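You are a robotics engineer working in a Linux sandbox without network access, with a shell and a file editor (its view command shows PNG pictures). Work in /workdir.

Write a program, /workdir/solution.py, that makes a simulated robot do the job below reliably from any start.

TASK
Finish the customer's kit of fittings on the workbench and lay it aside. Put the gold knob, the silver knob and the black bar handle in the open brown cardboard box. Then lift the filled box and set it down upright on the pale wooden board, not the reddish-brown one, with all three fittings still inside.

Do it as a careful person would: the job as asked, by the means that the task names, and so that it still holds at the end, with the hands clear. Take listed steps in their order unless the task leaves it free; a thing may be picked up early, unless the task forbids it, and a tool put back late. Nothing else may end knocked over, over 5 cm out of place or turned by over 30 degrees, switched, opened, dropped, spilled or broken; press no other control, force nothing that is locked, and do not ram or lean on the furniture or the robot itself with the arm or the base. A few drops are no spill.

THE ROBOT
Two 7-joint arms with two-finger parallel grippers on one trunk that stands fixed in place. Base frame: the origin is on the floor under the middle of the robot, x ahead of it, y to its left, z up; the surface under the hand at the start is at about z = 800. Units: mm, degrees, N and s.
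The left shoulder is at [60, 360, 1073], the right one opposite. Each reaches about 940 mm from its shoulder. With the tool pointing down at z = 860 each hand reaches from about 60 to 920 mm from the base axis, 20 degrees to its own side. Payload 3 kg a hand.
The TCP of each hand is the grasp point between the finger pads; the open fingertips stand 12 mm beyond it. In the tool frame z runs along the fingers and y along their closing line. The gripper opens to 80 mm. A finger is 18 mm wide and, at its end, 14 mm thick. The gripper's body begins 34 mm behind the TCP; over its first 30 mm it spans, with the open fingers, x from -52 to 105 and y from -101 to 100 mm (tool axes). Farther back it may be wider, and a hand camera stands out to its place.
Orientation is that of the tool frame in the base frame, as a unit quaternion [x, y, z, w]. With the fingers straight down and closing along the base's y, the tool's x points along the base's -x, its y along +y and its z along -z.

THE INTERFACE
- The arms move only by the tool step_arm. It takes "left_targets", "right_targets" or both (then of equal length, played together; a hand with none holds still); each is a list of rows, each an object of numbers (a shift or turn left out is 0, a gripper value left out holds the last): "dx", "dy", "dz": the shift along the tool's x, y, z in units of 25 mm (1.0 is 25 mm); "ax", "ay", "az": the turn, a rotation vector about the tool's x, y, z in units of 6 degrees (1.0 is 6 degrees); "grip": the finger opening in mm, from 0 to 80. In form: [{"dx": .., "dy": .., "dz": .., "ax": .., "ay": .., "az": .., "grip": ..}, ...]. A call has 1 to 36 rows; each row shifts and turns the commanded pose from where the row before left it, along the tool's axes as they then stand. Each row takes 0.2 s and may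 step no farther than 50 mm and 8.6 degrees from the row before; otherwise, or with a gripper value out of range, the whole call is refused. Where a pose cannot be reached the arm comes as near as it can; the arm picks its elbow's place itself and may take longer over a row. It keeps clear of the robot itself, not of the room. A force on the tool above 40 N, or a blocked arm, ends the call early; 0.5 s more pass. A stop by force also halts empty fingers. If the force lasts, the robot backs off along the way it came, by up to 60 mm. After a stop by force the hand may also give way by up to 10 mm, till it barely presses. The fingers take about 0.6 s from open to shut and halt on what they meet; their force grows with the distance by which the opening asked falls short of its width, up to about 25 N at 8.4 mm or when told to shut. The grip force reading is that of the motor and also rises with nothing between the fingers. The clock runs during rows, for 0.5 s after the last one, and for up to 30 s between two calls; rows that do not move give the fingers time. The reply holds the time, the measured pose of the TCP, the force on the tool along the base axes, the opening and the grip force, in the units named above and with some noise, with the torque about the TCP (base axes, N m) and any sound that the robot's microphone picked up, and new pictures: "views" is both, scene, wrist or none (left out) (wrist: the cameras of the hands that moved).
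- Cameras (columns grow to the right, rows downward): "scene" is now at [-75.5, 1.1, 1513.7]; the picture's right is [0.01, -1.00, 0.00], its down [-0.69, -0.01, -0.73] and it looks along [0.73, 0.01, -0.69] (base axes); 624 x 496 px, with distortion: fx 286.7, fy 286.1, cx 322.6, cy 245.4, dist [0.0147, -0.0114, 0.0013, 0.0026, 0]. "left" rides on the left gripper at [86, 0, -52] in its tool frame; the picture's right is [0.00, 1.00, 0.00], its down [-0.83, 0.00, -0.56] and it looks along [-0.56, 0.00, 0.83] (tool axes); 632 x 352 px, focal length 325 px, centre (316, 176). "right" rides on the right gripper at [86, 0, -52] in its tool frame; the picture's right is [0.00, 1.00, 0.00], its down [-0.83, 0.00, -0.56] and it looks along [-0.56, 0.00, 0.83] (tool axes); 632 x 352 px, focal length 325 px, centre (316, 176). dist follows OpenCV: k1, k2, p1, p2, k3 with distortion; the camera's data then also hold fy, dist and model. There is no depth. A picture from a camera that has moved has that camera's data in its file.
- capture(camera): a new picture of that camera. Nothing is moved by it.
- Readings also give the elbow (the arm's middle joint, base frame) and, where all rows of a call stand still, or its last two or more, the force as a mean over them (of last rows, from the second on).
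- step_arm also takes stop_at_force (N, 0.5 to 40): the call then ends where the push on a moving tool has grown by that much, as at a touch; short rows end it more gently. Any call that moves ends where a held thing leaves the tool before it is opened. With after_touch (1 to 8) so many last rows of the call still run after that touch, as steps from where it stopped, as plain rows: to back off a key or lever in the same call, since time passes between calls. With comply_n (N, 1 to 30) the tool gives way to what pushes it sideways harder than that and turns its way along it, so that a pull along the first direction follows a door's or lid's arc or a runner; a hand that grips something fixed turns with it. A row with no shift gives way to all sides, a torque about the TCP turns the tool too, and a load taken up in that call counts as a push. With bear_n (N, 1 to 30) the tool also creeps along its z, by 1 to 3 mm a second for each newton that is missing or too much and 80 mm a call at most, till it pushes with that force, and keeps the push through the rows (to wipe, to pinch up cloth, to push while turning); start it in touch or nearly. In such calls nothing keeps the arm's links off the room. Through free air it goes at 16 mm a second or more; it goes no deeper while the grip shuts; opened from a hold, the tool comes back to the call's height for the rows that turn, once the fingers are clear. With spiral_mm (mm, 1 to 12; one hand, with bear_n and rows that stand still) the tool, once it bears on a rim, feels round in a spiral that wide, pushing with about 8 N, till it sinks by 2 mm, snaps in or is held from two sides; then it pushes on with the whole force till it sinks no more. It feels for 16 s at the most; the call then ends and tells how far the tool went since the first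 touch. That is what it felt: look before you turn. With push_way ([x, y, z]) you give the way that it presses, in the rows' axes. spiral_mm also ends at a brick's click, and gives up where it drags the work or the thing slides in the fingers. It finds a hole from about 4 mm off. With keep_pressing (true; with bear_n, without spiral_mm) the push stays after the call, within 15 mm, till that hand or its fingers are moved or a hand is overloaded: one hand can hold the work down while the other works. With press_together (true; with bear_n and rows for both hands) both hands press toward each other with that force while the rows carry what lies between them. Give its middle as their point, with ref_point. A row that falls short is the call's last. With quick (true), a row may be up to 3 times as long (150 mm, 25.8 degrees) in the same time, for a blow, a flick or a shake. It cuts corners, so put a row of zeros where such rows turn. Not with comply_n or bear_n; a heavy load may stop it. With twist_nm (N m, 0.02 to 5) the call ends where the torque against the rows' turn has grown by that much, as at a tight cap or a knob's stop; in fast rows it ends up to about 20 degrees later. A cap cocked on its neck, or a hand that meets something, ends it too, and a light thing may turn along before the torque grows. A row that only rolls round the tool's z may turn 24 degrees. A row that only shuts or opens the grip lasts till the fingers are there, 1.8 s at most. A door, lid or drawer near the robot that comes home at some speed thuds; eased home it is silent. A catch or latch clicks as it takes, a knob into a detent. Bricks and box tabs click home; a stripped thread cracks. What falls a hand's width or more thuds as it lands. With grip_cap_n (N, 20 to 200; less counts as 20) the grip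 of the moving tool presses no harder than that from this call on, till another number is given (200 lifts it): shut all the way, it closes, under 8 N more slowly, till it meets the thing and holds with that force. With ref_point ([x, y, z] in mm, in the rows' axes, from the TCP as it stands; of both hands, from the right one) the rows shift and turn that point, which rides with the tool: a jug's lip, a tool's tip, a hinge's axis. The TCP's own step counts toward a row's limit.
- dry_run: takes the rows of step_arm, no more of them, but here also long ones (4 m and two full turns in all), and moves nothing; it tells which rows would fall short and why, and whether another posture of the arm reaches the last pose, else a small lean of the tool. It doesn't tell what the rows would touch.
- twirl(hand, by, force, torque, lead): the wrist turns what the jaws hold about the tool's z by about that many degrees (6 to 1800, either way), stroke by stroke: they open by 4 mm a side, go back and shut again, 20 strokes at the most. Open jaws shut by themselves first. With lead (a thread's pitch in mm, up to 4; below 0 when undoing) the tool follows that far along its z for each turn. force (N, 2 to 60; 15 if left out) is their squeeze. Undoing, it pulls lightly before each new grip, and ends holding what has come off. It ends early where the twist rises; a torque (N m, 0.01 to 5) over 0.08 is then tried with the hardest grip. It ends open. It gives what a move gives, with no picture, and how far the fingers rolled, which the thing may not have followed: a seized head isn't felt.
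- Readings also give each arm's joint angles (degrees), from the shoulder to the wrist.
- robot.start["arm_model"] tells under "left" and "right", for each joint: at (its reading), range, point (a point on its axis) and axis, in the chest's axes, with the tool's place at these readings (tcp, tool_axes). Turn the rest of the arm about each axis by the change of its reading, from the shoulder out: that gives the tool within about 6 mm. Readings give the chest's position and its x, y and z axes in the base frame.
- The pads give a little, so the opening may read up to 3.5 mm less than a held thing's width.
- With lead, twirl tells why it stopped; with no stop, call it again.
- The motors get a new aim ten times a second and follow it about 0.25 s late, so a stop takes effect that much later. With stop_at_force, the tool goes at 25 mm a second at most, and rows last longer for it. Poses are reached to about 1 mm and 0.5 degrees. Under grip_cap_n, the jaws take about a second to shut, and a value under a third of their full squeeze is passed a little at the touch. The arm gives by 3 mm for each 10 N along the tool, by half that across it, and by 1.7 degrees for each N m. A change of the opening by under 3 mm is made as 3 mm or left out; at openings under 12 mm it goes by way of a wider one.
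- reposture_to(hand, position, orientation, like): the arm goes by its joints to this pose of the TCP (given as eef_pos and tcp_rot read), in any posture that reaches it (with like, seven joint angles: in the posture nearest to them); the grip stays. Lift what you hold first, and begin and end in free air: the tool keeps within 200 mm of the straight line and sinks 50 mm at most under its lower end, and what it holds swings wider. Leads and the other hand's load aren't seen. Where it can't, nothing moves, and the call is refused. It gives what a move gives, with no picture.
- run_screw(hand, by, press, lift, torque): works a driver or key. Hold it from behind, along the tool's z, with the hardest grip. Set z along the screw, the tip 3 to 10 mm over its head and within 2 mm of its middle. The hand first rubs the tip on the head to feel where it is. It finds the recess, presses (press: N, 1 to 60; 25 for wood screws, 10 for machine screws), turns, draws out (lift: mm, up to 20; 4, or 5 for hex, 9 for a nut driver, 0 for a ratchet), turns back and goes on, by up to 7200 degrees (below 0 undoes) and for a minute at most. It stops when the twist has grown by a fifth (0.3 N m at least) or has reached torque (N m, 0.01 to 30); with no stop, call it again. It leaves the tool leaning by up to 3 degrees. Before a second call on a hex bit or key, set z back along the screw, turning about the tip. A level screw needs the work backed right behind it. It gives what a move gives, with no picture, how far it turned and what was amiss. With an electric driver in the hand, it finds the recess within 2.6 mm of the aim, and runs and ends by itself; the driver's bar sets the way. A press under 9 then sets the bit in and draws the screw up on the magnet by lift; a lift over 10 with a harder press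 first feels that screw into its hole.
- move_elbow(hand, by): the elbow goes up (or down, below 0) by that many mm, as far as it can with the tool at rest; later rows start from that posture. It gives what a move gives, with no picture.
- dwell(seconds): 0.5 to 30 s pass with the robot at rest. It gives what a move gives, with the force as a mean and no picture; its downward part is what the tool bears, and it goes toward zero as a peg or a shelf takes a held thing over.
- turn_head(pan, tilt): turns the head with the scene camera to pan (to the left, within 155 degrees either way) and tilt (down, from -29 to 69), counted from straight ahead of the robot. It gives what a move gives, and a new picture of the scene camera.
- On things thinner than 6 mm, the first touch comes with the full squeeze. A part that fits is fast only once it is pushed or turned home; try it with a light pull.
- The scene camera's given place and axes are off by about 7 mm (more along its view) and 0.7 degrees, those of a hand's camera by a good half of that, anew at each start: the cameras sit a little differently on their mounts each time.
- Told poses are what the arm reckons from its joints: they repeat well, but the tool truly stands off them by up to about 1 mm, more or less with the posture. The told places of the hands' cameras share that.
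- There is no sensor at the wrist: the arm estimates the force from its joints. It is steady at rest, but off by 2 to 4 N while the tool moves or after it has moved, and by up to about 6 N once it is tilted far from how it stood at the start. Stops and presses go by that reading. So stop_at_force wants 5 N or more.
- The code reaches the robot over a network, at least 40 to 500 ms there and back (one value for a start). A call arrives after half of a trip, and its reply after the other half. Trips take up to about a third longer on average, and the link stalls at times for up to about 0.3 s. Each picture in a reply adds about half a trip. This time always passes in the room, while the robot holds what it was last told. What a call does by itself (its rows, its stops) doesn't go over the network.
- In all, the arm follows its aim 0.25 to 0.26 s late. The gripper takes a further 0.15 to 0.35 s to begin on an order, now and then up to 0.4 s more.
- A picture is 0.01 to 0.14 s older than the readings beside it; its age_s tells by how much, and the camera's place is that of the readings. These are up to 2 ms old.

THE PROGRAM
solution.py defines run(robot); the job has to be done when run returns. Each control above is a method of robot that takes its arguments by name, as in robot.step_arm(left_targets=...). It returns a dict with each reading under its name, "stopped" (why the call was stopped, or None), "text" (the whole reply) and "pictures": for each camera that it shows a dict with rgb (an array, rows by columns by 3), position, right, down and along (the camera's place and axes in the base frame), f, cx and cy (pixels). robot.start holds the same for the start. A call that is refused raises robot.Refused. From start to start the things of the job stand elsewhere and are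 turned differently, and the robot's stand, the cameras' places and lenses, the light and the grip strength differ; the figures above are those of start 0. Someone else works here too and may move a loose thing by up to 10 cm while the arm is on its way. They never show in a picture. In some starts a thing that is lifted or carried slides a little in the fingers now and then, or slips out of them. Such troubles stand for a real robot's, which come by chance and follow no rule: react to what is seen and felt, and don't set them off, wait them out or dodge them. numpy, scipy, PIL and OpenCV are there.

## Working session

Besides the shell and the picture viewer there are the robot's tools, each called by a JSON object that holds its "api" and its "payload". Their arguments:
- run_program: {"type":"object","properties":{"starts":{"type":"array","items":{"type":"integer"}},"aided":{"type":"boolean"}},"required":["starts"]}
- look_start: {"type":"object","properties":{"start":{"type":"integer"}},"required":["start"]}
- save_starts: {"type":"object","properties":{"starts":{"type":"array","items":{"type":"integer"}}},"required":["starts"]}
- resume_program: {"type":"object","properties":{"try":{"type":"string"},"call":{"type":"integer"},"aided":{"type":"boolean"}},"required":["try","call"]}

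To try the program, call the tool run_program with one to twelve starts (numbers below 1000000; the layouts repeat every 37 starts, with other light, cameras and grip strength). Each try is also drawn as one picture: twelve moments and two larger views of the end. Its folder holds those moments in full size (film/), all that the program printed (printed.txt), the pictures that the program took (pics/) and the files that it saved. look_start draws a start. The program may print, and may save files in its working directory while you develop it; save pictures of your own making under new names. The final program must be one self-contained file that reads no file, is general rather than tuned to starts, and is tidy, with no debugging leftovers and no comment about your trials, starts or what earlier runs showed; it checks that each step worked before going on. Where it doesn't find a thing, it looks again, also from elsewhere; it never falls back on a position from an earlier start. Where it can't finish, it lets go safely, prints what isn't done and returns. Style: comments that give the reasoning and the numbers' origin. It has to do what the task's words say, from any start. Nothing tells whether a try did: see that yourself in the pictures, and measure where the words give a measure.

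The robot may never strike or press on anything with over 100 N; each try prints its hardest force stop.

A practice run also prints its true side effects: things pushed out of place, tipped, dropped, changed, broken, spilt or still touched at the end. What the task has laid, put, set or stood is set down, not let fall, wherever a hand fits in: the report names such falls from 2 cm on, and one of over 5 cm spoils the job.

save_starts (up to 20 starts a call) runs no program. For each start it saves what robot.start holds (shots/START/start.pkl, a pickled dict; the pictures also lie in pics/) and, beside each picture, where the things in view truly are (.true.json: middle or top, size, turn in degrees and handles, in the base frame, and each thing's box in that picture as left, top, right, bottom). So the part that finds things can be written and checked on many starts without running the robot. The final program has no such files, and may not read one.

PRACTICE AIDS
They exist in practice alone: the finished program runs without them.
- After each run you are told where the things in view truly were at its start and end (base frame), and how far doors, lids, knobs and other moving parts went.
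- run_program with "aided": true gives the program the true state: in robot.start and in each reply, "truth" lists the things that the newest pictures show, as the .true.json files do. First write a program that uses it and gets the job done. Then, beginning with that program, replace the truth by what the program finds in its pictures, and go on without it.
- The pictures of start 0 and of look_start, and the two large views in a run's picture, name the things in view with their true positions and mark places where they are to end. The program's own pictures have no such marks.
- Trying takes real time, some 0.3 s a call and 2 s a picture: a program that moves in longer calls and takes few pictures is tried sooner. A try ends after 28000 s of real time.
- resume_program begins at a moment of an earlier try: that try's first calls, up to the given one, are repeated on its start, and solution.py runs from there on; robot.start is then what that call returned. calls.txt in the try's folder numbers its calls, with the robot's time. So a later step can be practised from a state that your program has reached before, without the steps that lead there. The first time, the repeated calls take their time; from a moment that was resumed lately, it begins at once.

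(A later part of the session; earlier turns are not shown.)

```bash
cd /workdir && cat src/h_job.py
```

```text
# ---------------------------------------------------------------------------- the job

class Job:
    def __init__(self, robot):
        self.arms = {hand: Arm(robot, hand) for hand in SHOULDER}
        self.arm = self.arms["left"]         # the one at work; the other is parked
        self.things = {}                     # where each was last seen, or is thought to be
        self.view = None                     # the newest close picture
        self.thing = self.grasp = None       # what the hand last went for, and how
        self.way_back = None                 # while the hand holds that: where it was taken
        self.history = {name: History() for name in KINDS}
        self.span = None                     # corners of the area that the things first stood in

    def use(self, hand):
        for arm in self.arms.values():
            if arm.hand != hand:
                arm.park()
        self.arm = self.arms[hand]
        self.arm.rise()

    # ------------------------------------------------------------------------ looking

    def survey(self):
        for arm in self.arms.values():
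            arm.calibrate()
        views = [arm.survey() for arm in self.arms.values()]
        for name in KINDS:
            thing = self.spot(name, views)
            if thing:
                self.things[name] = thing
        points = np.vstack([[650, 0, BENCH], *map(body, self.things.values())])[:, :2]
        self.span = points.min(axis=0), points.max(axis=0)

    def level(self, place):
        """What the box stands on at this place."""
        board = self.things.get("board")
        if board and outside(to_own(board.place, place[:3]), BOARD) < 0:
            return BENCH + BOARD_HEIGHT
        return BENCH

    def spot(self, name, views, near=None):
        """The best sighting of the thing in these pictures, or None.

        With near, the search is kept to the 10 cm that it may have been moved, and a bit more."""
        low, high = (AREA_LOW, AREA_HIGH) if near is None else (near[:2] - 125, near[:2] + 125)
        box, found = self.things.get("box"), []
        search = (low, high, self.history[name].handled, near is not None)
        for view in views:
            if name == "box":
                found += find(name, view, BENCH if near is None else self.level(near), *search)
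                continue
            if box and name in FITTINGS:
                inner = find(name, ground_view(view, box, True), box.place[2] + WALL, *search)
                found += [(score, thing) for score, thing in inner if contains(box, thing)]
            found += find(name, ground_view(view, box, False) if box else view, BENCH, *search)
        # Parts of another fitting, such as a post on its bar, can look like a fallen knob.
        found = [(score, thing) for score, thing in found if not thing.lie.top or box
                 and gaps(body(thing).mean(axis=0)[None], beside(thing, self.things, FITTINGS)) > 9]
        return max(found, key=lambda item: item[0])[1] if found else None

    def look_at(self, point, height, axis=None, in_vain=()):
        """Bring a camera over the point. A hand that holds something does the looking itself.

        Poses like those in_vain are shunned: the hand's shadow would fall there again."""
        choices = []
        for hand, arm in self.arms.items():
            if arm is self.arm or self.way_back is None:
                # A change of hands takes time, and each hand does best on its own side.
                far = 2.0 * (arm is not self.arm) + max(-arm.side * point[1] - 60, 0) / 30
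                poses = viewpoints(hand, arm.pose, point, height, axis)
                choices += cheapest((cost + far + likeness(pose, in_vain), hand, pose)
                                    for cost, pose in poses)[:4]
        for _, hand, pose in cheapest(choices):
            self.use(hand)
            if self.arm.reaches(pose):
                self.arm.move(pose)
                self.view = self.arm.look()
                return True
        return False

    def look_closely(self, thing, in_vain):
        """Look straight at where the thing should be, and once more if it is well off that."""
        for _ in range(3):
            height = 240 if thing.name in FITTINGS else 340
            axis = None if "knob" in thing.name else thing.place[3]
            if not self.look_at(thing.place[:3], height, axis, in_vain):
                return None
            seen = self.spot(thing.name, [self.view], thing.place)
            if seen is None:
                in_vain.append(self.arm.pose)
                return None
            if (np.linalg.norm(seen.place[:2] - thing.place[:2]) < 30
                    and (thing.name != "box" or seen.place[2] == self.level(seen.place))):
                break
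            thing = seen
        return seen

    def hints(self, name):
        """Where the thing might be: where it was, then what a search of the bench turns up."""
        last = self.things.get(name)
        if last:
            yield last
        centre = last.place[:2] if last else np.array([650, 0])
        stations = sorted(product((570, 800), (-450, -150, 150, 450)),
                          key=lambda station: np.linalg.norm(station - centre))
        for x, y in [centre, *stations]:
            if self.look_at(np.array([x, y, BENCH]), 380):
                yield self.spot(name, [self.view])

    def locate(self, name):
        in_vain = []
        for hint in self.hints(name):
            thing = hint and self.look_closely(hint, in_vain)
            if thing:
                self.settle(thing)
                return thing
        self.things.pop(name, None)
        self.history[name].handled = True    # it may have been knocked over unnoticed
        raise Stuck(f"the {name} is nowhere to be seen")

    def settle(self, thing):
        """Note where the thing is. What is in the box goes with the box."""
        box = self.things.get("box")
        if thing.name == "box" and box:
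            # The box looks the same from both ends, so it is taken to have turned the least.
            thing.place[3] = box.place[3] + wrap(thing.place[3] - box.place[3], 180)
            self.things = with_box_at(thing.place, self.things)
        self.things[thing.name] = thing

    def note(self, thing, place):
        """Note where the hand has brought the thing."""
        if thing.name == "box":
            self.things = with_box_at(place, self.things)
        else:
            self.things[thing.name] = thing._replace(place=place)

    # ------------------------------------------------------------------------ taking and putting

    def last_look(self, thing):
        """From over the thing, see that neither it nor the box was moved. Gives its small shift."""
        view, box = self.arm.look(), self.things["box"]
        if not stands_still(view, box):
            raise Snag("the box isn't where it was")
        # A wall of the box may hide a fitting from here; then the fingers have to tell.
        ground = ground_view(view, box, contains(box, thing))
        if thing.name == "box" or ground.shows(body(thing)).mean() < 0.6:
            return np.zeros(2)
        # The known outline comes first: in the hand's shadow the colours fade, and from this
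        # slant a search can take a lying knob for a standing one.
        place, match, _ = fit(ground, thing.lie.edges, thing.place, len(thing.lie.yaws) > 1)
        seen = thing._replace(place=place) if match > KINDS[thing.name].least else None
        if seen is None or match < 0.55 and not thing.lie.top:
            seen = self.spot(thing.name, [view], thing.place) or seen
        if seen is None:
            self.history[thing.name].tried.append(self.arm.pose)
        if seen is None or cKDTree(body(thing)).query(body(seen))[0].max() > 6:
            self.things[thing.name] = seen or thing
            raise Snag(f"the {thing.name} isn't where it was")
        return seen.place[:2] - thing.place[:2]

    def take(self, thing, grasp):
        """Come down on the thing from over it, grip it and try the grip."""
        arm, (pose, opening) = self.arm, coming_down(thing.place, grasp)
        self.thing, self.grasp = thing, grasp
        arm.move(at_height(pose, TRAVEL))
        arm.grip(opening)
        pose[:2] += self.last_look(thing)
        history = self.history[thing.name]
        history.tried.append(pose)
        history.handled = True
        # The fingers feel for the ground, which they find within 2 mm of where it should be.
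        # After a slip a fitting may also lie on the board, and the box may lean on a tool.
        depth, leeway = (0, 25) if thing.name == "box" else (3, BOARD_HEIGHT + 2)
        touched = arm.sink(at_height(pose, pose[2] - depth), depth + 6, 5)
        if touched and arm.pose[2] > pose[2] + leeway:
            raise Snag(f"the hand met something over the {thing.name}")
        # Fingers that were told to shut would shoot a knob away if it wedged out of them.
        arm.grip(grasp.width - 4 if grasp.wedges else 0)
        width = arm.opening
        # The pads give by up to 3.5 mm; a standing knob that reads narrower is held too high up.
        if not (grasp.width - 3.3 if grasp.wedges else grasp.width / 2) < width < grasp.width + 4:
            raise Snag(f"the fingers shut to {width} mm on the {thing.name}")
        # A bad grip shows on a lift that is too low for a fall to matter.
        self.way_back = arm.pose
        history.set_by_hand = self.history["box"].set_by_hand = False
        arm.rise(arm.pose[2] + 12, step=4)
        if grasp.wedges and arm.opening > width - 1.2:
            arm.grip(0, LIGHT)               # from now on the fingers follow a slide
        if arm.opening < width - 1.2:
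            raise Snag(f"the {thing.name} slides in the fingers")

    def holds(self):
        """A knob that has slid right down to its foot still has over half its width."""
        return self.way_back is not None and self.arm.opening > self.grasp.width / 2

    def note_held(self):
        """Note the held thing as under the hand, which is where it would be after a slip."""
        self.note(self.thing, at_height(held_place(self.arm.pose, self.grasp), BENCH))

    def carry(self, *poses, **pace):
        """Move with the thing in hand, and feel that it is still there afterward."""
        self.arm.move(*poses, **pace)
        if not self.holds():
            raise Snag(f"the {self.thing.name} slipped out")

    def set_down(self, place, depth=5):
        """Lower the held thing till it rests at the place, let go and rise.

        Gives False if it meets something higher up. It may have slid in the fingers: the box by
        the depth of their grip, a knob by 2 mm for each mm that it reads narrower."""
        arm, grasp, pose = self.arm, self.grasp, held_pose(place, self.grasp)
        is_box = self.thing.name == "box"
        slack = 40 if is_box else 14 + 2 * max(grasp.width - 2 - arm.opening, 0)
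        # The box's weight comes off the hand first, and counts toward the touch.
        touched = arm.sink(at_height(pose, pose[2] - depth), slack + depth, 7 if is_box else 5)
        if not self.holds():
            raise Snag(f"the {self.thing.name} slipped out")
        if touched and arm.pose[2] > pose[2] + slack:
            return False
        arm.grip(grasp.opening)
        self.way_back = None
        self.history[self.thing.name].set_by_hand = True
        self.note(self.thing, place)
        arm.rise()
        return True

    def let_go(self):
        """After a snag: put back what is still held, open, and rise."""
        arm, home = self.arm, self.way_back
        if home is not None:
            try:
                arm.play([REST] * 5)         # time for emptied fingers to shut
                if self.holds() and np.linalg.norm((arm.pose - home)[:2]) > 10:
                    level = home[2] + BOX_LIFT if self.thing.name == "box" else TRAVEL
                    arm.rise(level)
                    arm.move(at_height(home, arm.pose[2]), step=15, turn=4)
            except Snag as snag:
                print(f"The {self.thing.name} can't be brought back: {snag}")
            try:
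                if self.holds():
                    arm.sink(at_height(arm.pose, home[2] - 5), 25, 7)
            except Snag as snag:
                print(f"The {self.thing.name} can't be set down: {snag}")
            self.note_held()
            self.way_back = None
        arm.grip(self.grasp.opening if self.grasp else 80)
        arm.rise()

    # ------------------------------------------------------------------------ the steps

    def first_in_reach(self, plans):
        """Cost, grasp and poses of the first plan that its arm can follow. That arm takes over."""
        for cost, hand, grasp, poses in plans[:12]:
            self.use(hand)
            if self.arm.reaches(at_height(poses[0], TRAVEL), *poses):
                return cost, grasp, poses
        return np.inf, None, None

    def route_into_box(self, thing, grasp):
        """The way to the best place in the box that the hand reaches with what it holds."""
        arm = self.arm
        landings = self.history[thing.name].landings
        ends = [(cost, held_pose(place, grasp))
                for cost, place in places_in_box(arm.hand, thing, grasp, self.things, landings)]
        for _, end in cheapest((cost + abs(way(arm.hand, arm.pose, end)[3]) / 180, end)
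                               for cost, end in ends):
            route = carry_route(thing, grasp, arm.pose, end, self.things["box"])
            if arm.reaches(*route):
                return route
        raise Snag(f"the hand finds no place for the {thing.name}")

    def put_in(self, thing, grasp):
        """Carry the held fitting into the box and set it down."""
        arm = self.arm
        for _ in range(3):
            up, beside_box, over, end = self.route_into_box(thing, grasp)
            # The hand stops to look beside the box: what falls there can always be taken again.
            self.carry(up, beside_box, step=25)
            view = arm.look()
            load = to_base(held_place(arm.pose, grasp), thing.lie.edges.point)
            if stands_still(view.only(~view.cover(load)), self.things["box"]):
                # Without a guard the fingertips go only 27 mm under the rim: the arm gives by
                # 3 mm for each 10 N, so they can't press with 100 N even on a wall.
                self.carry(over, over, at_height(end, end[2] + BOX_HEIGHT - WALL - 27), step=30)
                if self.set_down(held_place(end, grasp)):
                    return
            print(f"The way down isn't free for the {thing.name}; looking at the box again.")
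            self.locate("box")
        raise Snag(f"the {thing.name} doesn't go in")

    def look_into_box(self):
        """Find the box. Gives those of its contents that this one picture shows in it."""
        box, contents = self.locate("box"), {}
        for name in FITTINGS:
            last = self.things.get(name)
            seen = last and contains(box, last) and self.spot(name, [self.view], last.place)
            if seen and contains(box, seen):
                contents[name] = self.things[name] = seen
        return contents

    def fault(self, name, contents):
        """What is amiss with the fitting, or None. In doubt, it is looked at closely."""
        set_by_hand = self.history[name].set_by_hand
        if name in contents and set_by_hand and not contents[name].lie.top:
            return None
        thing = self.locate(name)
        if not contains(self.things["box"], thing):
            return f"the {name} isn't in the box"
        if thing.lie.top:
            return f"the {name} has fallen over in the box"
        return None if set_by_hand else f"the {name} lies in the box where it fell"

    def pack(self, name):
        """One try at a fitting. Gives True once it is seen in the box, as well put as it can be."""
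        fault = self.fault(name, self.look_into_box())
        if fault is None:
            return True
        box, thing, history = self.things["box"], self.things[name], self.history[name]
        if not stands_still(self.view, box):
            raise Snag("the box isn't where it was")
        inside = contains(box, thing)
        if inside:
            history.landings.append(to_own(box.place, body(thing).mean(axis=0)))
        if thing.lie.top and history.turns_left and self.stand_up(thing):
            return False
        cost, grasp, _ = self.first_in_reach(packing_plans(thing, self.things, self.view, history))
        if inside and (grasp is None or history.set_by_hand or len(history.tried) > 5):
            print(f"No hand can put this right: {fault}")
            return True
        if cost > AWKWARD and not inside:
            working = self.arm.hand
            if self.make_room(thing, cost):
                return False
            if grasp is None:
                raise Stuck(f"no grasp gets the {name} into the box")
            self.use(working)
        self.take(thing, grasp)
        self.put_in(thing, grasp)
        return False

    def doubtful_ground(self, moved):
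        return clutter(moved, self.things, [arm.survey() for arm in self.arms.values()])

    def stand_up(self, thing):
        """One try at standing a fallen knob on its head. Gives False if no hand gets at it."""
        history = self.history[thing.name]
        _, grasp, poses = self.first_in_reach(standing_plans(
            thing, self.things, self.view, history.tried, self.doubtful_ground(thing), self.span))
        if grasp is None:
            return False
        print(f"The {thing.name} has fallen over; standing it up.")
        self.take(thing, grasp)
        history.turns_left -= 1
        self.carry(*poses[1:3], at_height(poses[3], BENCH + 70), step=25)
        if self.arm.sink(poses[3], 12, 5) and self.arm.pose[2] > poses[3][2] + 20:
            raise Snag(f"something is in the way of the {thing.name}")
        self.arm.grip(grasp.opening + 10)
        self.note_held()
        self.way_back = None
        history.tried.clear()
        self.arm.rise()
        return True

    def make_room(self, thing, cost):
        """Shift the box, which stands too far off for the hands or too near the fitting.

        Gives False if there is no place for it that makes the packing clearly easier."""
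        for _, place in bare_places(self.things, self.doubtful_ground(self.things["box"]))[:20]:
            plans = packing_plans(thing, with_box_at(place, self.things), self.view,
                                  self.history[thing.name])
            if plans and plans[0][0] < cost - 4:
                print(f"Shifting the box, to get the {thing.name} into it.")
                self.carry_box(place)
                return True
        return False

    def carry_box(self, goal):
        _, grasp, poses = self.first_in_reach(box_plans(self.things, goal))
        if grasp is None:
            raise Snag("no hand can carry the box to its place")
        self.take(self.things["box"], grasp)
        self.carry(poses[1], step=8)
        self.carry(*poses[2:-1], step=15, turn=4)
        # Should the board have been moved, the box goes on down to the bench.
        if not self.set_down(held_place(poses[-1], grasp), goal[2] - BENCH + 5):
            raise Snag("something is in the way of the box")

    def board_under(self, box):
        """The board, where the box stands over it.

        The box is the larger and hides it, unless the board was moved while the box was on its
        way. Then it sticks out, and shows from over one of the long walls."""
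        views, board = [self.view], self.things["board"]
        for side in (-1, 1):
            if self.look_at(to_base(box.place, (0, side * (BOX[1] + 20), 0)), 340, box.place[3]):
                views.append(self.view)
        self.settle(self.spot("board", views, board.place) or board)
        return self.things["board"]

    def is_aside(self):
        """Whether the box was set down on the board's middle.

        The narrower board then carries it with 45 mm to spare on either side of its middle."""
        apart = np.linalg.norm((self.things["box"].place - self.things["board"].place)[:2])
        return apart < 20 and self.history["box"].set_by_hand

    def lay_aside(self):
        """One try at the box. Gives True once it is seen to stand on the board."""
        box, board = self.locate("box"), self.things.get("board")
        covered = board and outside(to_own(box.place, board.place[:3]), BOX) < 0
        board = self.board_under(box) if covered else self.locate("board")
        if self.is_aside():
            return True
        self.carry_box(at_height(board.place, BENCH + BOARD_HEIGHT))
        return False

    def inspect(self):
        """Look the finished work over. Gives what is amiss."""
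        contents = self.look_into_box()
        faults = [self.fault(name, contents) for name in FITTINGS]
        if not self.is_aside():
            faults.append("the box hasn't stayed on the pale board")
        return [fault for fault in faults if fault]

    def achieve(self, step, *arguments):
        """Try the step till it is seen to be done. Gives whether it was."""
        for _ in range(TRIES):
            try:
                if step(*arguments):
                    return True
            except Stuck as stuck:
                print(f"No use trying again now: {stuck}")
                self.let_go()
                return False
            except Snag as snag:
                print(f"Trying again: {snag}")
                self.let_go()
        return False

    def work(self):
        """Do the job. Gives what isn't done."""
        self.survey()
        # A later round may succeed: one fitting can lie in the way of another, and what has
        # fallen over on the way to the board is put right.
        for _ in range(3):
            undone = [f"the {name} isn't in the box" for name in FITTINGS
                      if not self.achieve(self.pack, name)]
            if undone or not self.achieve(self.lay_aside):
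                undone.append("the box doesn't stand on the pale board")
            else:
                undone = self.inspect()
            if not undone:
                break
        return undone


def run(robot):
    job = Job(robot)
    try:
        undone = job.work()
    except (Snag, robot.Refused) as trouble:
        undone = [f"the job broke off, since {trouble}"]
    try:
        job.let_go()
        job.arm.park()
    except (Snag, robot.Refused) as trouble:
        print(f"The hand stays where it is: {trouble}")
    if undone:
        print("Not done: " + "; ".join(undone))
    else:
        print("Done: the filled box stands on the pale board.")
```

```bash
cd /workdir && cat src/a_head.py src/b_geom.py src/c_shapes.py
```

```text
"""Pack two knobs and a bar handle into the open box, then set the box on the pale board.

The things are found by fitting their edge models to the pictures of the hand cameras. Each
grasp is chosen among many so that the wide gripper clears the box both where it takes a thing
and where it sets it down. Every step is checked, by look and by feel, and is done again if
it failed. Units: mm, degrees, N. A tool pose is (x, y, z, yaw, pitch) in the base frame.
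"""
from collections import namedtuple
from copy import copy
from itertools import islice, product

import cv2
import numpy as np
from scipy import ndimage
from scipy.spatial import cKDTree
from scipy.spatial.transform import Rotation

# ---------------------------------------------------------------------------- sizes

BENCH = 800.0                        # height of the bench top, as the task gives it
# The measured sizes of the kit's parts.
BOX = np.array([140.0, 100.0])       # half the outer length and width of the box
BOX_HEIGHT, WALL = 80.0, 4.5         # its floor is as thick as its walls
BOARD = np.array([125.0, 65.0])      # half the length and width of the pale board
BOARD_HEIGHT = 12.0
KNOB_HEAD, KNOB_FOOT, KNOB_HEIGHT = 15.5, 9.0, 26.0   # radii of its two ends, and its length
BAR = np.array([80.0, 5.0, 6.0])     # half sizes of the handle's bar
POST_AT, POST_HALF, POST_END = 64.0, 4.5, 31.0        # posts: along the bar, half width, reach

# The robot, as its description gives it.
SHOULDER = {"left": np.array([60.0, 360.0, 1073.0]), "right": np.array([60.0, -360.0, 1073.0])}
# From the arm model: shoulder to wrist at full stretch, the wrist's offset from the tool's
# axis, and the TCP's distance from that offset.
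STRETCH, WRIST_OFFSET, WRIST_TO_TCP = 719.0, 88.0, 207.0
# The last joint turns 164 degrees either way from a tool yaw of -45 (left) or 45 (right),
# counted from the bearing of the hand as seen from its shoulder.
YAW_MIDDLE, YAW_RANGE = {"left": -45.0, "right": 45.0}, 145.0
TOOL_DOWN = np.diag([-1.0, 1.0, -1.0])
CAMERA_MOUNT = np.array([86.0, 0.0, -52.0])           # in the tool frame, as told
CAMERA_SIGHT = np.array([-0.56, 0.0, 0.83])
# Where things of the job can stand: the part of the bench that the hands reach.
AREA_LOW, AREA_HIGH = np.array([380.0, -720.0]), np.array([1100.0, 720.0])

# The TCP travels this high: 36 mm are left between the rim and a thing that hangs 14 mm under it.
TRAVEL = BENCH + BOX_HEIGHT + 50
# The box clears the tools on the bench (31 mm at most) even if it slides in the fingers, and yet
# is carried so low that it would fall less than 5 cm onto the board.
BOX_LIFT = 58.0
FITTINGS = ("gold knob", "silver knob", "bar handle")
TRIES = 10                           # for each fitting, and for the box


class Snag(Exception):
    """A step didn't go as planned."""


class Stuck(Snag):
    """The same step would fail again: a thing isn't found, or no hand gets at it."""


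# ---------------------------------------------------------------------------- geometry

def wrap(angle, period=360.0):
    return (angle + period / 2) % period - period / 2


def about_z(yaw):
    c, s = np.cos(np.radians(yaw)), np.sin(np.radians(yaw))
    return np.array([[c, -s, 0.0], [s, c, 0.0], [0.0, 0.0, 1.0]])


def tool_axes(yaw, pitch):
    """Fingers down, turned about the vertical, then pitched about their closing line.

    A positive pitch raises the side that carries the camera."""
    c, s = np.cos(np.radians(pitch)), np.sin(np.radians(pitch))
    return about_z(yaw) @ TOOL_DOWN @ np.array([[c, 0.0, s], [0.0, 1.0, 0.0], [-s, 0.0, c]])


def to_base(place, points):
    """Points of a thing whose foot stands at place = (x, y, z, yaw), in the base frame."""
    return np.asarray(points, float) @ about_z(place[3]).T + place[:3]


def to_own(place, points):
    return (np.asarray(points, float) - place[:3]) @ about_z(place[3])


def outside(points, half):
    """Distance of points from a centred rectangle, below 0 inside it."""
    over = np.abs(points[..., :2]) - half
    return np.linalg.norm(np.maximum(over, 0), axis=-1) + np.minimum(over.max(axis=-1), 0)


def block(low, high, spacing=8.0):
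    """Points all over the faces of a block."""
    axes = [np.linspace(a, b, int(np.ceil((b - a) / spacing)) + 1) for a, b in zip(low, high)]
    points = np.array(list(product(*axes)))
    return points[(np.isclose(points, low) | np.isclose(points, high)).any(axis=1)]


def ring(radius, z, count=24):
    angle = np.linspace(0, 2 * np.pi, count, endpoint=False)
    return np.c_[radius * np.cos(angle), radius * np.sin(angle), np.full(count, z)]


def patch(half, z, middle=(0, 0)):
    """Points all over a level rectangle."""
    steps = product(np.linspace(-1, 1, 9), np.linspace(-1, 1, 5))
    return np.array([(middle[0] + i * half[0], middle[1] + j * half[1], z) for i, j in steps])


def thinned(points, cell=5.0):
    """The points as seen from above, one for each cell."""
    return points[np.unique(np.round(points[:, :2] / cell), axis=0, return_index=True)[1]]


def finger_points(opening):
    """Both fingers in the tool frame: 14 mm thick at their ends, 26 mm at their roots."""
    gap = opening / 2
    one = np.vstack([block((-9, gap, -12), (9, gap + 14, 12)),
                     block((-11, gap, -34), (11, gap + 26, -18))])
    return np.vstack([one, one * [1, -1, 1]])


# The rest of the hand in the tool frame, within the spans that the task gives: the flat body,
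# the counterweight-like block behind it, the camera before it, and the wrist.
HAND_POINTS = np.vstack([block((-22, -101, -60), (22, 101, -34)),
                         block((-28, -103, -100), (28, 103, -60), 14),
                         block((-52, -17, -92), (-30, 17, -44)),
                         block((76, -14, -90), (112, 14, -49)),
                         block((-46, -46, -150), (46, 46, -100), 20)])


def spare_reach(hand, tcp, yaw, pitch):
    """How far the arm is from full stretch with the TCP at these points."""
    along = tool_axes(yaw, pitch)[:, 2]
    span = tcp - WRIST_TO_TCP * along - SHOULDER[hand]
    axial = span @ along
    radial = np.sqrt(np.maximum((span ** 2).sum(axis=-1) - axial ** 2, 0))
    return STRETCH - np.hypot(axial, radial - WRIST_OFFSET)


def wrist_turn(hand, tcp, yaw):
    """How far this yaw takes the last joint from its middle."""
    span = np.asarray(tcp)[..., :2] - SHOULDER[hand][:2]
    return wrap(yaw - np.degrees(np.arctan2(span[..., 1], span[..., 0])) - YAW_MIDDLE[hand])


def way(hand, start, end):
    """The change from one pose to another, with the yaw turned the way that the wrist allows."""
    change = np.subtract(end, start)
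    bearings = [np.degrees(np.arctan2(*(pose[:2] - SHOULDER[hand][:2])[::-1]))
                for pose in (start, end)]
    change[3] = (wrist_turn(hand, end[:3], end[3]) - wrist_turn(hand, start[:3], start[3])
                 + bearings[1] - bearings[0])
    return change


def at_height(pose, z):
    return np.array([*pose[:2], z, *pose[3:]])


def strain(hand, tcp, yaw, pitch):
    """A cost that rises near the arm's limits and is infinite beyond them."""
    spare, turn = spare_reach(hand, tcp, yaw, pitch), np.abs(wrist_turn(hand, tcp, yaw))
    cost = (np.maximum(50 - spare, 0) / 20) ** 2 + (np.maximum(turn - 110, 0) / 20) ** 2
    return np.where((spare < 8) | (turn > YAW_RANGE), np.inf, cost)


def strain_from_above(hand, tcp, yaw, pitch):
    """The greater strain of the two: at these points, and at travel height over them."""
    over = tcp * [1, 1, 0] + [0, 0, TRAVEL]
    return np.maximum(strain(hand, tcp, yaw, pitch), strain(hand, over, yaw, pitch))


def tightness(clearance, least, ample):
    """A cost that rises as a clearance shrinks from ample to least, and is infinite below."""
    cost = 4 * (np.maximum(ample - clearance, 0) / (ample - least)) ** 2
    return np.where(clearance < least, np.inf, cost)


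# ---------------------------------------------------------------------------- edge models

# Points along a solid's convex edges, with the edge's direction, the outward normals of the
# two faces that meet there, and the length of edge that each point stands for.
Edges = namedtuple("Edges", "point tangent normal_a normal_b length")


def loft(rings, spacing):
    """The edges of the solid that joins these counter-clockwise rings, from its foot up."""
    rings = np.array(rings, float)
    rings = np.concatenate([rings[:1] * 0 + rings[0].mean(axis=0), rings,
                            rings[-1:] * 0 + rings[-1].mean(axis=0)])
    ahead = np.roll(rings, -1, axis=1)
    normal = np.cross(ahead[1:] - rings[:-1], rings[1:] - ahead[:-1])
    normal /= np.linalg.norm(normal, axis=-1, keepdims=True)
    middle = (rings[:-1] + rings[1:] + ahead[:-1] + ahead[1:]) / 4
    rows = []
    for i, k in product(range(1, len(rings) - 1), range(rings.shape[1])):
        sides = [(ahead[i, k], (i - 1, k))]
        if i < len(rings) - 2:
            sides.append((rings[i + 1, k], (i, k - 1)))
        for end, other in sides:
            start, span = rings[i, k], end - rings[i, k]
            if (middle[other] - start) @ normal[i, k] > 0:
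                continue
            length = np.linalg.norm(span)
            count = int(np.ceil(length / spacing))
            rows += [(start + span * (j + 0.5) / count, span / length, normal[i, k],
                      normal[other], length / count) for j in range(count)]
    return Edges(*map(np.array, zip(*rows)))


def rectangle(half, z, middle=(0, 0)):
    return [(middle[0] + i * half[0], middle[1] + j * half[1], z)
            for i, j in ((1, 1), (-1, 1), (-1, -1), (1, -1))]


def tipped(edges, about_x, middle):
    """The solid tipped about its x axis, resting on z = 0 with this point over the origin."""
    turn = Rotation.from_euler("x", about_x, degrees=True).as_matrix()
    point = (edges.point - middle) @ turn.T
    point[:, 2] -= point[:, 2].min()
    return Edges(point, *(v @ turn.T for v in edges[1:4]), edges.length)


def joined(*parts):
    return Edges(*map(np.concatenate, zip(*parts)))


def knob_glints():
    """The lines where a lying knob glints: along its stem, and round both rims of its head.

    Its flat faces mirror the ground and hide much of its outline, but these lines stay. They lie
    on its y side, which will be up; with normal_b pointing down, they count whenever in sight."""
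    rows = []
    for angle in range(-60, 61, 10):
        out, onward = about_z(angle).T[1], about_z(angle).T[0]
        rows += [(radius * out + [0, 0, z], onward, out, (0, -1, 0), weight)
                 for radius, z, weight in ((12.5, 0, 3.8), (KNOB_HEAD, 7.5, 2.5))]
    for angle, z in product((-25, 25), range(15, 24, 2)):
        out = about_z(angle).T[1]
        rows.append((6 * out + [0, 0, z], (0, 0, 1), out, (0, -1, 0), 4))
    return Edges(*(np.array(column, float) for column in zip(*rows)))


BOX_EDGES = loft([rectangle(BOX, 0), rectangle(BOX, BOX_HEIGHT), rectangle(BOX - WALL, BOX_HEIGHT),
                  rectangle(BOX - WALL, WALL)], 6)
BOARD_EDGES = loft([rectangle(BOARD, 0), rectangle(BOARD, BOARD_HEIGHT)], 5)
# The handle's origin lies under the middle of its bar, and its posts point along y.
POST = np.array([POST_HALF, (POST_END - BAR[1]) / 2])
POST_MIDDLES = [(side * POST_AT, BAR[1] + POST[1]) for side in (-1, 1)]
HANDLE_EDGES = joined(
    loft([rectangle(BAR, 0), rectangle(BAR, 2 * BAR[2])], 4),
    *(loft([rectangle(POST, BAR[2] - POST_HALF, m), rectangle(POST, BAR[2] + POST_HALF, m)], 2)
      for m in POST_MIDDLES))
# Any dark strip has the bar's long edges, so the edges across it count three times.
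HANDLE_EDGES.length[np.abs(HANDLE_EDGES.tangent[:, 0]) < 0.5] *= 3
# A knob stands on its head; above that come its shoulder, its stem and its flared foot.
KNOB_EDGES = loft([ring(r, z) for r, z in ((13, 0), (KNOB_HEAD, 2), (KNOB_HEAD, 7.5), (6, 13),
                                           (6, 22), (KNOB_FOOT, KNOB_HEIGHT))], 2)

# One way that a thing can lie: its edges, the height of its outline from above, the yaws to
# try, patches of its surface that show its colour, the places where it can be held, patches of
# ground beside it that it has to stand out from, and where its top points if it has fallen.
Lie = namedtuple("Lie", "edges height yaws patches holds ground top", defaults=((), (), None))
# A hold: where in the thing's frame, the tool's yaw there, the thing's width, and a cost.
Hold = namedtuple("Hold", "x y z yaw width cost")
Thing = namedtuple("Thing", "name lie place")

# A knob is best held across its head, wherever that is. Where the box leaves no choice, a lying
# one is taken anyhow; from the rim of its head to that of its foot it is up to 34 mm wide.
ROUND = range(0, 360, 15)
KNOB_LIES = [
    Lie(KNOB_EDGES, 6, [0], [np.vstack([ring(12, 7), ring(5, KNOB_HEIGHT, 12)])],
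        [Hold(0, 0, 0, yaw, 2 * KNOB_HEAD, 0) for yaw in ROUND]),
    # After a fall it may stand on its foot, or lie on the rims of its head and foot, which
    # tips it by 14 degrees more than a right angle.
    Lie(tipped(KNOB_EDGES, 180, (0, 0, 0)), 21, [0], [ring(9, KNOB_HEIGHT)],
        [Hold(0, 0, KNOB_HEIGHT - 3, yaw, 2 * KNOB_HEAD, 0) for yaw in ROUND], top=(0, 0, -1)),
    Lie(tipped(joined(KNOB_EDGES, knob_glints()), 104, (0, 0, 4)), 22, range(0, 360, 10),
        [np.vstack([patch((6, 1.5), 30, (0, -3)), patch((3, 3), 18, (0, -16))])],
        [Hold(0, 0, KNOB_HEAD, yaw, 2 * KNOB_HEAD, 0) if yaw % 180 == 90
         else Hold(0, -4 - 5 * abs(np.cos(np.radians(yaw))), 12, yaw, 34, 8) for yaw in ROUND],
        [ring(26, 0) + [0, -8, 0]], (0, -0.97, -0.24))]
# The handle is best held across the middle of its bar. Where it lies along a wall of the box,
# the wide gripper fits only at a post.
BAR_HOLDS = [Hold(x, 0, BAR[2], yaw, 2 * BAR[1], (x / 30) ** 2)
             for x in (0, -15, 15, -30, 30, -45, 45) for yaw in (0, 180)]
POST_HOLDS = [Hold(x, y + 2, BAR[2], yaw, 2 * POST_HALF, 4)
              for x, y in POST_MIDDLES for yaw in (90, 270)]
# Wood or card on both sides tells the bar from the bench's edge and from a steel blade.
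BESIDE_BAR = [patch((50, 2), 0, (0, y)) for y in (-16, 16)]
HANDLE_LIES = [
    Lie(HANDLE_EDGES, 2 * BAR[2], range(0, 360, 3),
        [patch((35, 2), 2 * BAR[2], (x, 0)) for x in (-38, 38)]
        + [patch((1.5, 9), BAR[2] + POST_HALF, middle) for middle in POST_MIDDLES],
        BAR_HOLDS + POST_HOLDS, BESIDE_BAR),
    # After a fall it may lie on the back of its bar, with the posts up.
    Lie(tipped(HANDLE_EDGES, 90, (0, 0, BAR[2])), 2 * BAR[1], range(0, 180, 3),
        [patch((25, 2), 2 * BAR[1], (x, 0)) for x in (-27, 27)], BAR_HOLDS[:10], BESIDE_BAR)]

# For each thing: its lies, the least score of its outline, the spans of its redness and
# yellowness (see tones) against the bench, and by how much it may be redder than it is yellow.
# The spans take in light and shade; they tell gold from silver and the handle from its shadow.
# The last figure lies midway between the pale board (-0.02) and the reddish one (0.06).
Kind = namedtuple("Kind", "lies least redness yellowness reddish", defaults=(np.inf,))
KINDS = {
    "box": Kind([Lie(BOX_EDGES, BOX_HEIGHT, range(0, 180, 2), [patch(BOX - 20, BOX_HEIGHT)])],
                0.33, (0.07, 0.22), (0.02, 0.26)),
    "board": Kind([Lie(BOARD_EDGES, BOARD_HEIGHT, range(0, 180, 2),
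                       [patch(BOARD - 12, BOARD_HEIGHT)])],
                  0.42, (-0.02, 0.08), (-0.01, 0.13), 0.02),
    "gold knob": Kind(KNOB_LIES, 0.33, (-0.04, 0.17), (-0.04, 0.6)),
    "silver knob": Kind(KNOB_LIES, 0.33, (-0.25, 0.01), (-0.5, -0.04)),
    "bar handle": Kind(HANDLE_LIES, 0.34, (-0.25, 0.01), (-0.5, -0.04))}


def body(thing):
    """Points all along a thing's edges, in the base frame."""
    return to_base(thing.place, thing.lie.edges.point)


def contains(box, thing):
    return (thing.place[2] > box.place[2] + WALL / 2
            and outside(to_own(box.place, body(thing)), BOX).max() < 0)
```

```bash
cd /workdir && cat src/d_view.py src/e_find.py src/g_arm.py
```

```text
# ---------------------------------------------------------------------------- pictures

def tones(rgb):
    """Log brightness, redness and yellowness: exposure and colour cast only shift these."""
    r, g, b = np.log(rgb.astype(np.float32) + 12).transpose(2, 0, 1)
    return np.dstack([(r + g + b) / 3, r - g, (r + g) / 2 - b])


def edge_field(image, blur=1.2):
    """Each pixel's edge as a vector of twice its angle, near 1 long on the ridge of a clear edge.

    Colour counts double, since shadows hardly change it. An edge is measured against its
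    surroundings, so that one glaring edge can't outvote the rest of an outline."""
    smooth = cv2.GaussianBlur(image * np.float32([1, 2, 2]), (0, 0), blur)
    gx, gy = (cv2.Sobel(smooth, cv2.CV_32F, i, 1 - i, scale=1 / 8) for i in (1, 0))
    field = np.dstack([(gx * gx - gy * gy).sum(axis=2), 2 * (gx * gy).sum(axis=2)])
    strength = np.sqrt(np.linalg.norm(field, axis=2)) + 1e-6
    around = cv2.GaussianBlur(strength, (0, 0), 2.5 * blur)
    return field / (strength * (1.5 * around + 0.02))[..., None]


def across(directions):
    """What edge_field holds on an edge that runs in these directions."""
    angle = 2 * np.arctan2(directions[..., 0], -directions[..., 1])
    return np.stack([np.cos(angle), np.sin(angle)], axis=-1)


def sample(image, pixels):
    """The image between its pixels; 0 outside it."""
    flat = pixels.reshape(-1, 2).astype(np.float32)
    grid = np.resize(flat, (len(flat) // 1024 + 1, 1024, 2))
    values = cv2.remap(image, grid, None, cv2.INTER_LINEAR).reshape(-1, *image.shape[2:])
    return values[:len(flat)].reshape(*pixels.shape[:-1], *image.shape[2:])


class View:
    """One picture of a hand camera, with that camera's place.

    mount is the camera's place in the tool frame, and bench_tone how it shows the bare bench.
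    The mask `free` leaves out the picture's border and the fingers."""

    def __init__(self, reply, hand, mount=CAMERA_MOUNT, bench_tone=0.0):
        picture = reply["pictures"][hand]
        self.axes = np.array([picture["right"], picture["down"], picture["along"]], float)
        self.focal, self.centre = picture["f"], np.array([picture["cx"], picture["cy"]]) - 0.5
        self.tcp = np.array(reply[f"{hand}_eef_pos"], float)
        self.tool = Rotation.from_quat(reply[f"{hand}_tcp_rot"]).as_matrix()
        self.eye = self.tcp + self.tool @ mount
        self.tones = tones(picture["rgb"])
        self.bench_tone = bench_tone
        self.field = edge_field(self.tones)
        # Grain and soft shadows stay under 0.7; the outlines of things rise over it.
        clear_edges = np.linalg.norm(self.field, axis=2) > 0.7
        self.marks = cv2.dilate(np.float32(clear_edges), np.ones((5, 5)))
        self.free = np.zeros(self.tones.shape[:2], np.float32)
        self.free[3:-3, 3:-3] = 1
        for finger in np.split(finger_points(reply[f"{hand}_opening"]), 2):
            self.free[self.cover(self.tcp + finger @ self.tool.T)] = 0

    def project(self, points):
        seen = (points - self.eye) @ self.axes.T
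        return self.centre + self.focal * seen[..., :2] / np.maximum(seen[..., 2:], 1)

    def grain(self, point):
        """The mm that a pixel spans at this point."""
        return np.linalg.norm(point[:3] - self.eye) / self.focal

    def cover(self, points):
        """A mask of the pixels that the hull of these points covers, a little enlarged."""
        mask = np.zeros(self.free.shape, np.uint8)
        ahead = points[(points - self.eye) @ self.axes[2] > 10]
        if len(ahead):
            cv2.fillConvexPoly(mask, cv2.convexHull(np.int32(self.project(ahead))), 1)
        return cv2.dilate(mask, np.ones((7, 7), np.uint8)) > 0

    def only(self, mask):
        """This view with all but these pixels left out."""
        view = copy(self)
        view.free = self.free * mask
        return view

    def shows(self, points):
        return sample(self.free, self.project(points)) > 0.9

    def marked(self, points):
        """Which of these points are shown on the outline of something."""
        return self.shows(points) & (sample(self.marks, self.project(points)) > 0.5)

    def tone(self, points):
        """The median tones, against the bench's, at those of these points that are shown."""
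        values = sample(self.tones, self.project(points))[self.shows(points)]
        return np.median(values, axis=0) - self.bench_tone if len(values) else np.full(3, np.nan)

    def outline(self, edges, place):
        """The model's outline as seen from here: its points, and the edges expected at them.

        The second is weighted by length, so that the whole outline would sum to 1."""
        sight = to_own(place, self.eye) - edges.point
        on = (sight * edges.normal_a).sum(axis=1) * (sight * edges.normal_b).sum(axis=1) < 0
        points = to_base(place, edges.point[on])
        pixels = self.project(points)
        span = self.project(points + edges.tangent[on] @ about_z(place[3]).T) - pixels
        weight = edges.length[on] / edges.length[on].sum() * self.shows(points)
        return edges.point[on][weight > 0], (across(span) * weight[:, None])[weight > 0]


def true_mount(views):
    """Where a hand camera truly sits, from where its pictures show the open fingers.

    The side of each finger that faces the camera (x = 9) has a dark pad that ends at z = 10 and
    borders on bright steel at y = 49.5. The search covers three times the stated error."""
    run = np.linspace(0, 1, 8)
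    border = np.c_[np.full(8, 9), np.full(8, 49.5), 9 - 11 * run]
    tip = np.c_[np.full(8, 9), 41 + 7.5 * run, np.full(8, 10)]
    edge, brighter = np.vstack([border, tip]), np.repeat([[0, 0.5, 0], [0, 0, 0.7]], 8, axis=0)
    edge, brighter = (np.vstack([v, v * [1, -1, 1]]) for v in (edge, brighter))
    best = np.zeros(3)
    for step, count in ((0.6, (17, 17, 26)), (0.15, (5, 5, 8))):
        shifts = best + step * np.array(list(product(*(range(-n, n + 1) for n in count))))
        score = np.zeros(len(shifts))
        for view in views:
            light = cv2.GaussianBlur(view.tones[..., 0], (0, 0), 1.2)
            bright, dark = (sample(light, view.project(
                view.tcp + side @ view.tool.T - (shifts @ view.axes)[:, None]))
                for side in (edge + brighter, edge - brighter))
            score += (np.tanh((bright - dark) / 0.4) * (np.minimum(bright, dark) > 2)).sum(axis=1)
        best = shifts[score.argmax()]
    return CAMERA_MOUNT + best @ views[0].axes @ views[0].tool


# ---------------------------------------------------------------------------- finding things

def plan_view(view, z, low, high, cell):
    """The picture's edges and its mask on the level z, from above; columns run along x."""
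    x, y = np.meshgrid(np.arange(low[0], high[0], cell), np.arange(low[1], high[1], cell))
    pixels = view.project(np.dstack([x, y, np.full_like(x, z)]))
    nearest = view.grain(np.array([*view.eye[:2], z]))
    image = cv2.GaussianBlur(view.tones, (0, 0), max(0.4 * cell / nearest, 0.3))
    free = cv2.erode(np.float32(sample(view.free, pixels) > 0.9), np.ones((5, 5), np.uint8))
    return edge_field(sample(image, pixels), 1.0) * free[..., None], free


def guesses(view, lie, level, low, high, cell=2.0):
    """The places in this area where the lie's outline matches the picture, best first.

    Only level edges near the lie's height count: they look alike from any side."""
    edges = lie.edges
    rim = ((edges.normal_a[:, 2] * edges.normal_b[:, 2] < 1e-6)
           & (np.abs(edges.tangent[:, 2]) < 0.7) & (np.abs(edges.point[:, 2] - lie.height) < 9))
    radius = int(np.linalg.norm(edges.point[rim, :2], axis=1).max() / cell) + 2
    corner = low - radius * cell
    field, free = plan_view(view, level + lie.height, corner, high + radius * cell, cell)
    column, row, width, depth = cv2.boundingRect(np.uint8(free))
    if min(width, depth) == 0:
        return []
    field = np.pad(field[row:row + depth, column:column + width], [(radius,) * 2] * 2 + [(0, 0)])
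    scores = []
    for yaw in lie.yaws:
        template = np.zeros((2 * radius + 1, 2 * radius + 1, 2), np.float32)
        at = np.int32(np.round(edges.point[rim] @ about_z(yaw).T / cell)) + radius
        np.add.at(template, (at[:, 1], at[:, 0]),
                  across(edges.tangent[rim] @ about_z(yaw).T) * edges.length[rim, None])
        scores.append(cv2.matchTemplate(field, template, cv2.TM_CCORR))
    best, turn = np.max(scores, axis=0), np.argmax(scores, axis=0)
    peaks = np.argwhere((best == ndimage.maximum_filter(best, 5)) & (best > 0))
    peaks = peaks[np.argsort(-best[tuple(peaks.T)])]
    places = np.c_[corner + cell * (peaks[:, ::-1] + [column, row]), np.full(len(peaks), level),
                   np.array(lie.yaws)[turn[tuple(peaks.T)]]]
    return places[((low < places[:, :2]) & (places[:, :2] < high)).all(axis=1)][:150]


def fit(view, edges, place, turns=True):
    """Slide and turn the model, in ever finer steps, onto the edges in the picture.

    Gives the place, how well the shown part of the outline matches (0 to about 1), and how
    large that part is (0 to 1)."""
    place = np.array(place, float)
    radius = np.linalg.norm(edges.point[:, :2], axis=1).max()
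    shifts = np.array(list(product(range(-3, 4), range(-3, 4), [0])))
    for step in np.array([1.8, 1.0, 0.35]) * view.grain(place):
        yaws = np.degrees(step / radius) * 1.5 * (np.arange(-2, 3) if turns else np.zeros(1))
        points, expected = view.outline(edges, place)
        shown = np.linalg.norm(expected, axis=1).sum()
        if shown == 0:
            return place, 0.0, 0.0
        moved = np.array([to_base(place + [0, 0, 0, yaw], points) for yaw in yaws])
        pixels = view.project(moved[:, None] + step * shifts[:, None])
        score = (sample(view.field, pixels) * expected).sum(axis=(2, 3))
        i, j = np.unravel_index(score.argmax(), score.shape)
        place += [*(step * shifts[j]), yaws[i]]
    return place, score.max() / shown, shown


def has_colour(view, kind, lie, place):
    """Whether the picture shows some of the thing's patches, and all of those in its colour."""
    shown = np.array([view.tone(to_base(place, points))[1:] for points in lie.patches])
    shown = shown[~np.isnan(shown[:, 0])]
    low, high = np.transpose([kind.redness, kind.yellowness])
    if (len(shown) == 0 or not ((low < shown) & (shown < high)).all()
            or (shown[:, 0] - shown[:, 1]).max() > kind.reddish):
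        return False
    # Gold is yellower than the ground beside it; silver and black are less so.
    sign = np.sign(sum(kind.yellowness))
    return not any(sign * (shown[:, 1].mean() - view.tone(to_base(place, points))[2]) < 0.05
                   for points in lie.ground)


def find(name, view, level, low, high, handled=False, lenient=False):
    """The places in this area where the thing seems to rest on this level, each with its score.

    Only a thing that was handled can have fallen over. A fallen knob mirrors the ground, which
    fades its outline; where it is expected, the search is lenient with that."""
    kind, found = KINDS[name], []
    for lie in kind.lies if handled else kind.lies[:1]:
        least = kind.least * (0.75 if lenient and lie.top else 1.0)
        # A guess may be too rough to show the colour, so the first two are fitted in any case.
        likely = (guess for rank, guess in enumerate(guesses(view, lie, level, low, high))
                  if rank < 2 or has_colour(view, kind, lie, guess))
        for guess in islice(likely, 6):
            place, match, shown = fit(view, lie.edges, guess, len(lie.yaws) > 1)
            # A little of an outline can match by chance, so the part shown counts too.
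            score = match * shown / (shown + 0.3)
            if score > least and has_colour(view, kind, lie, place):
                # Between two lies that match alike, the usual one is the likelier.
                odds = 1.0 if lie is kind.lies[0] else 0.85
                found.append((score * odds, Thing(name, lie, place)))
    return found


def ground_view(view, box, inside):
    """The part of the picture that looks in at the box's mouth, or else the part beside the box."""
    if inside:
        mouth = block((*(WALL - BOX), BOX_HEIGHT), (*(BOX - WALL), BOX_HEIGHT))
        return view.only(view.cover(to_base(box.place, mouth)))
    return view.only(~view.cover(body(box)))


def stands_still(view, box):
    """Whether the box's long and short edges, as far as shown, are both where they were."""
    edges = box.lie.edges
    for axis in (0, 1):
        along = np.abs(edges.tangent[:, axis]) > 0.9
        _, match, shown = fit(view, Edges(*(v[along] for v in edges)), box.place)
        if shown > 0.12 and match < 0.35:
            return False
    return True


# ---------------------------------------------------------------------------- moving

REST = {"dx": 0.0}                   # a row that stands still
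LIGHT, FULL = 20, 200                # the least and the greatest cap on the grip's force


class Arm:
    """One arm with its gripper and its camera."""

    def __init__(self, robot, hand):
        self.robot, self.hand, self.reply = robot, hand, robot.start
        self.mount, self.bench_tone = CAMERA_MOUNT, 0.0
        self.side = 1 if hand == "left" else -1

    @property
    def axes(self):
        return Rotation.from_quat(self.reply[f"{self.hand}_tcp_rot"]).as_matrix()

    @property
    def pose(self):
        axes = self.axes
        return np.array([*self.reply[f"{self.hand}_eef_pos"],
                         *np.degrees([np.arctan2(-axes[0, 1], axes[1, 1]), np.arcsin(axes[2, 0])])])

    @property
    def opening(self):
        return self.reply[f"{self.hand}_opening"]

    def rows(self, poses, step, turn):
        """Rows that lead through these poses, of at most so many mm and degrees each."""
        rows, start = [], self.pose
        tcp, axes = start[:3], self.axes
        for end in poses:
            change = way(self.hand, start, end)
            count = int(max(np.linalg.norm(change[:3]) / step, np.hypot(*change[3:]) / turn)) + 1
            for pose in start + change * np.arange(1, count + 1)[:, None] / count:
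                turned = tool_axes(*pose[3:])
                spin = Rotation.from_matrix(axes.T @ turned).as_rotvec(degrees=True)
                values = np.r_[(pose[:3] - tcp) @ axes / 25, spin / 6].tolist()
                rows.append(dict(zip(("dx", "dy", "dz", "ax", "ay", "az"), values)))
                tcp, axes = pose[:3], turned
            start = end
        return rows

    def play(self, rows, **options):
        """Run the rows, 36 to a call. Gives why they were stopped, or None."""
        for first in range(0, len(rows), 36):
            self.reply = self.robot.step_arm(**{f"{self.hand}_targets": rows[first:first + 36]},
                                             **options)
            if "left the tool" in (self.reply["stopped"] or ""):
                raise Snag(f"the {self.hand} hand lost what it held")
            if self.reply["stopped"]:
                return self.reply["stopped"]
        return None

    def reaches(self, *poses):
        try:
            reply = self.robot.dry_run(**{f"{self.hand}_targets": self.rows(poses, 300, 45)})
        except self.robot.Refused:
            return False
        return f"{self.hand} hand would fall short" not in reply

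    def move(self, *poses, step=40, turn=7):
        """Go through free air. What is left of the way, as after a sag, is made up once."""
        for _ in range(2):
            stopped = self.play(self.rows(poses, step, turn) + [REST] * 2)
            if stopped:
                raise Snag(f"the {self.hand} hand was {stopped}")
            poses = poses[-1:]
            if np.abs(way(self.hand, self.pose, poses[0])).max() < 2:
                return
        raise Snag(f"the {self.hand} hand didn't get to {poses[0][:3].round()}")

    def rise(self, z=TRAVEL, step=25):
        if self.pose[2] < z - 2:
            self.move(at_height(self.pose, z), step=step)

    def sink(self, pose, slow, force):
        """Go down to the pose, the last mm at 2.5 mm/s. Gives whether something was touched.

        A stop takes effect 0.25 s late, so the force of a touch grows with the speed."""
        if self.pose[2] > pose[2] + slow and self.play(
                self.rows([at_height(pose, pose[2] + slow)], 3.5, 7), stop_at_force=force + 3):
            return True
        return bool(self.play(self.rows([pose], 0.5, 7) + [REST], stop_at_force=force))

    def grip(self, opening, cap=FULL):
        """The rows at rest cover the gripper's delay of up to 0.75 s."""
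        self.play([{"grip": float(opening)}] + [REST] * 3, grip_cap_n=cap)

    def look(self):
        self.play([REST], views="wrist")
        return View(self.reply, self.hand, self.mount, self.bench_tone)

    def survey(self):
        """A wide picture of this hand's half of the bench."""
        self.rise()
        self.move(np.array([560, 290 * self.side, 1210, 0, 15]))
        return self.look()

    def calibrate(self):
        """Learn the camera's mount from the open fingers, and its colour cast from the bench."""
        self.grip(80)
        view = self.survey()
        self.mount = true_mount([view, View(self.robot.start, self.hand)])
        self.bench_tone = view.tone(patch((200, 350), BENCH, (750, 280 * self.side)))

    def park(self):
        """Stand clear of the work and of the other arm."""
        parked = np.array([430, 480 * self.side, 1120, 0, 0])
        if np.linalg.norm(self.pose[:3] - parked[:3]) > 20:
            self.rise()
            self.move(parked)
```

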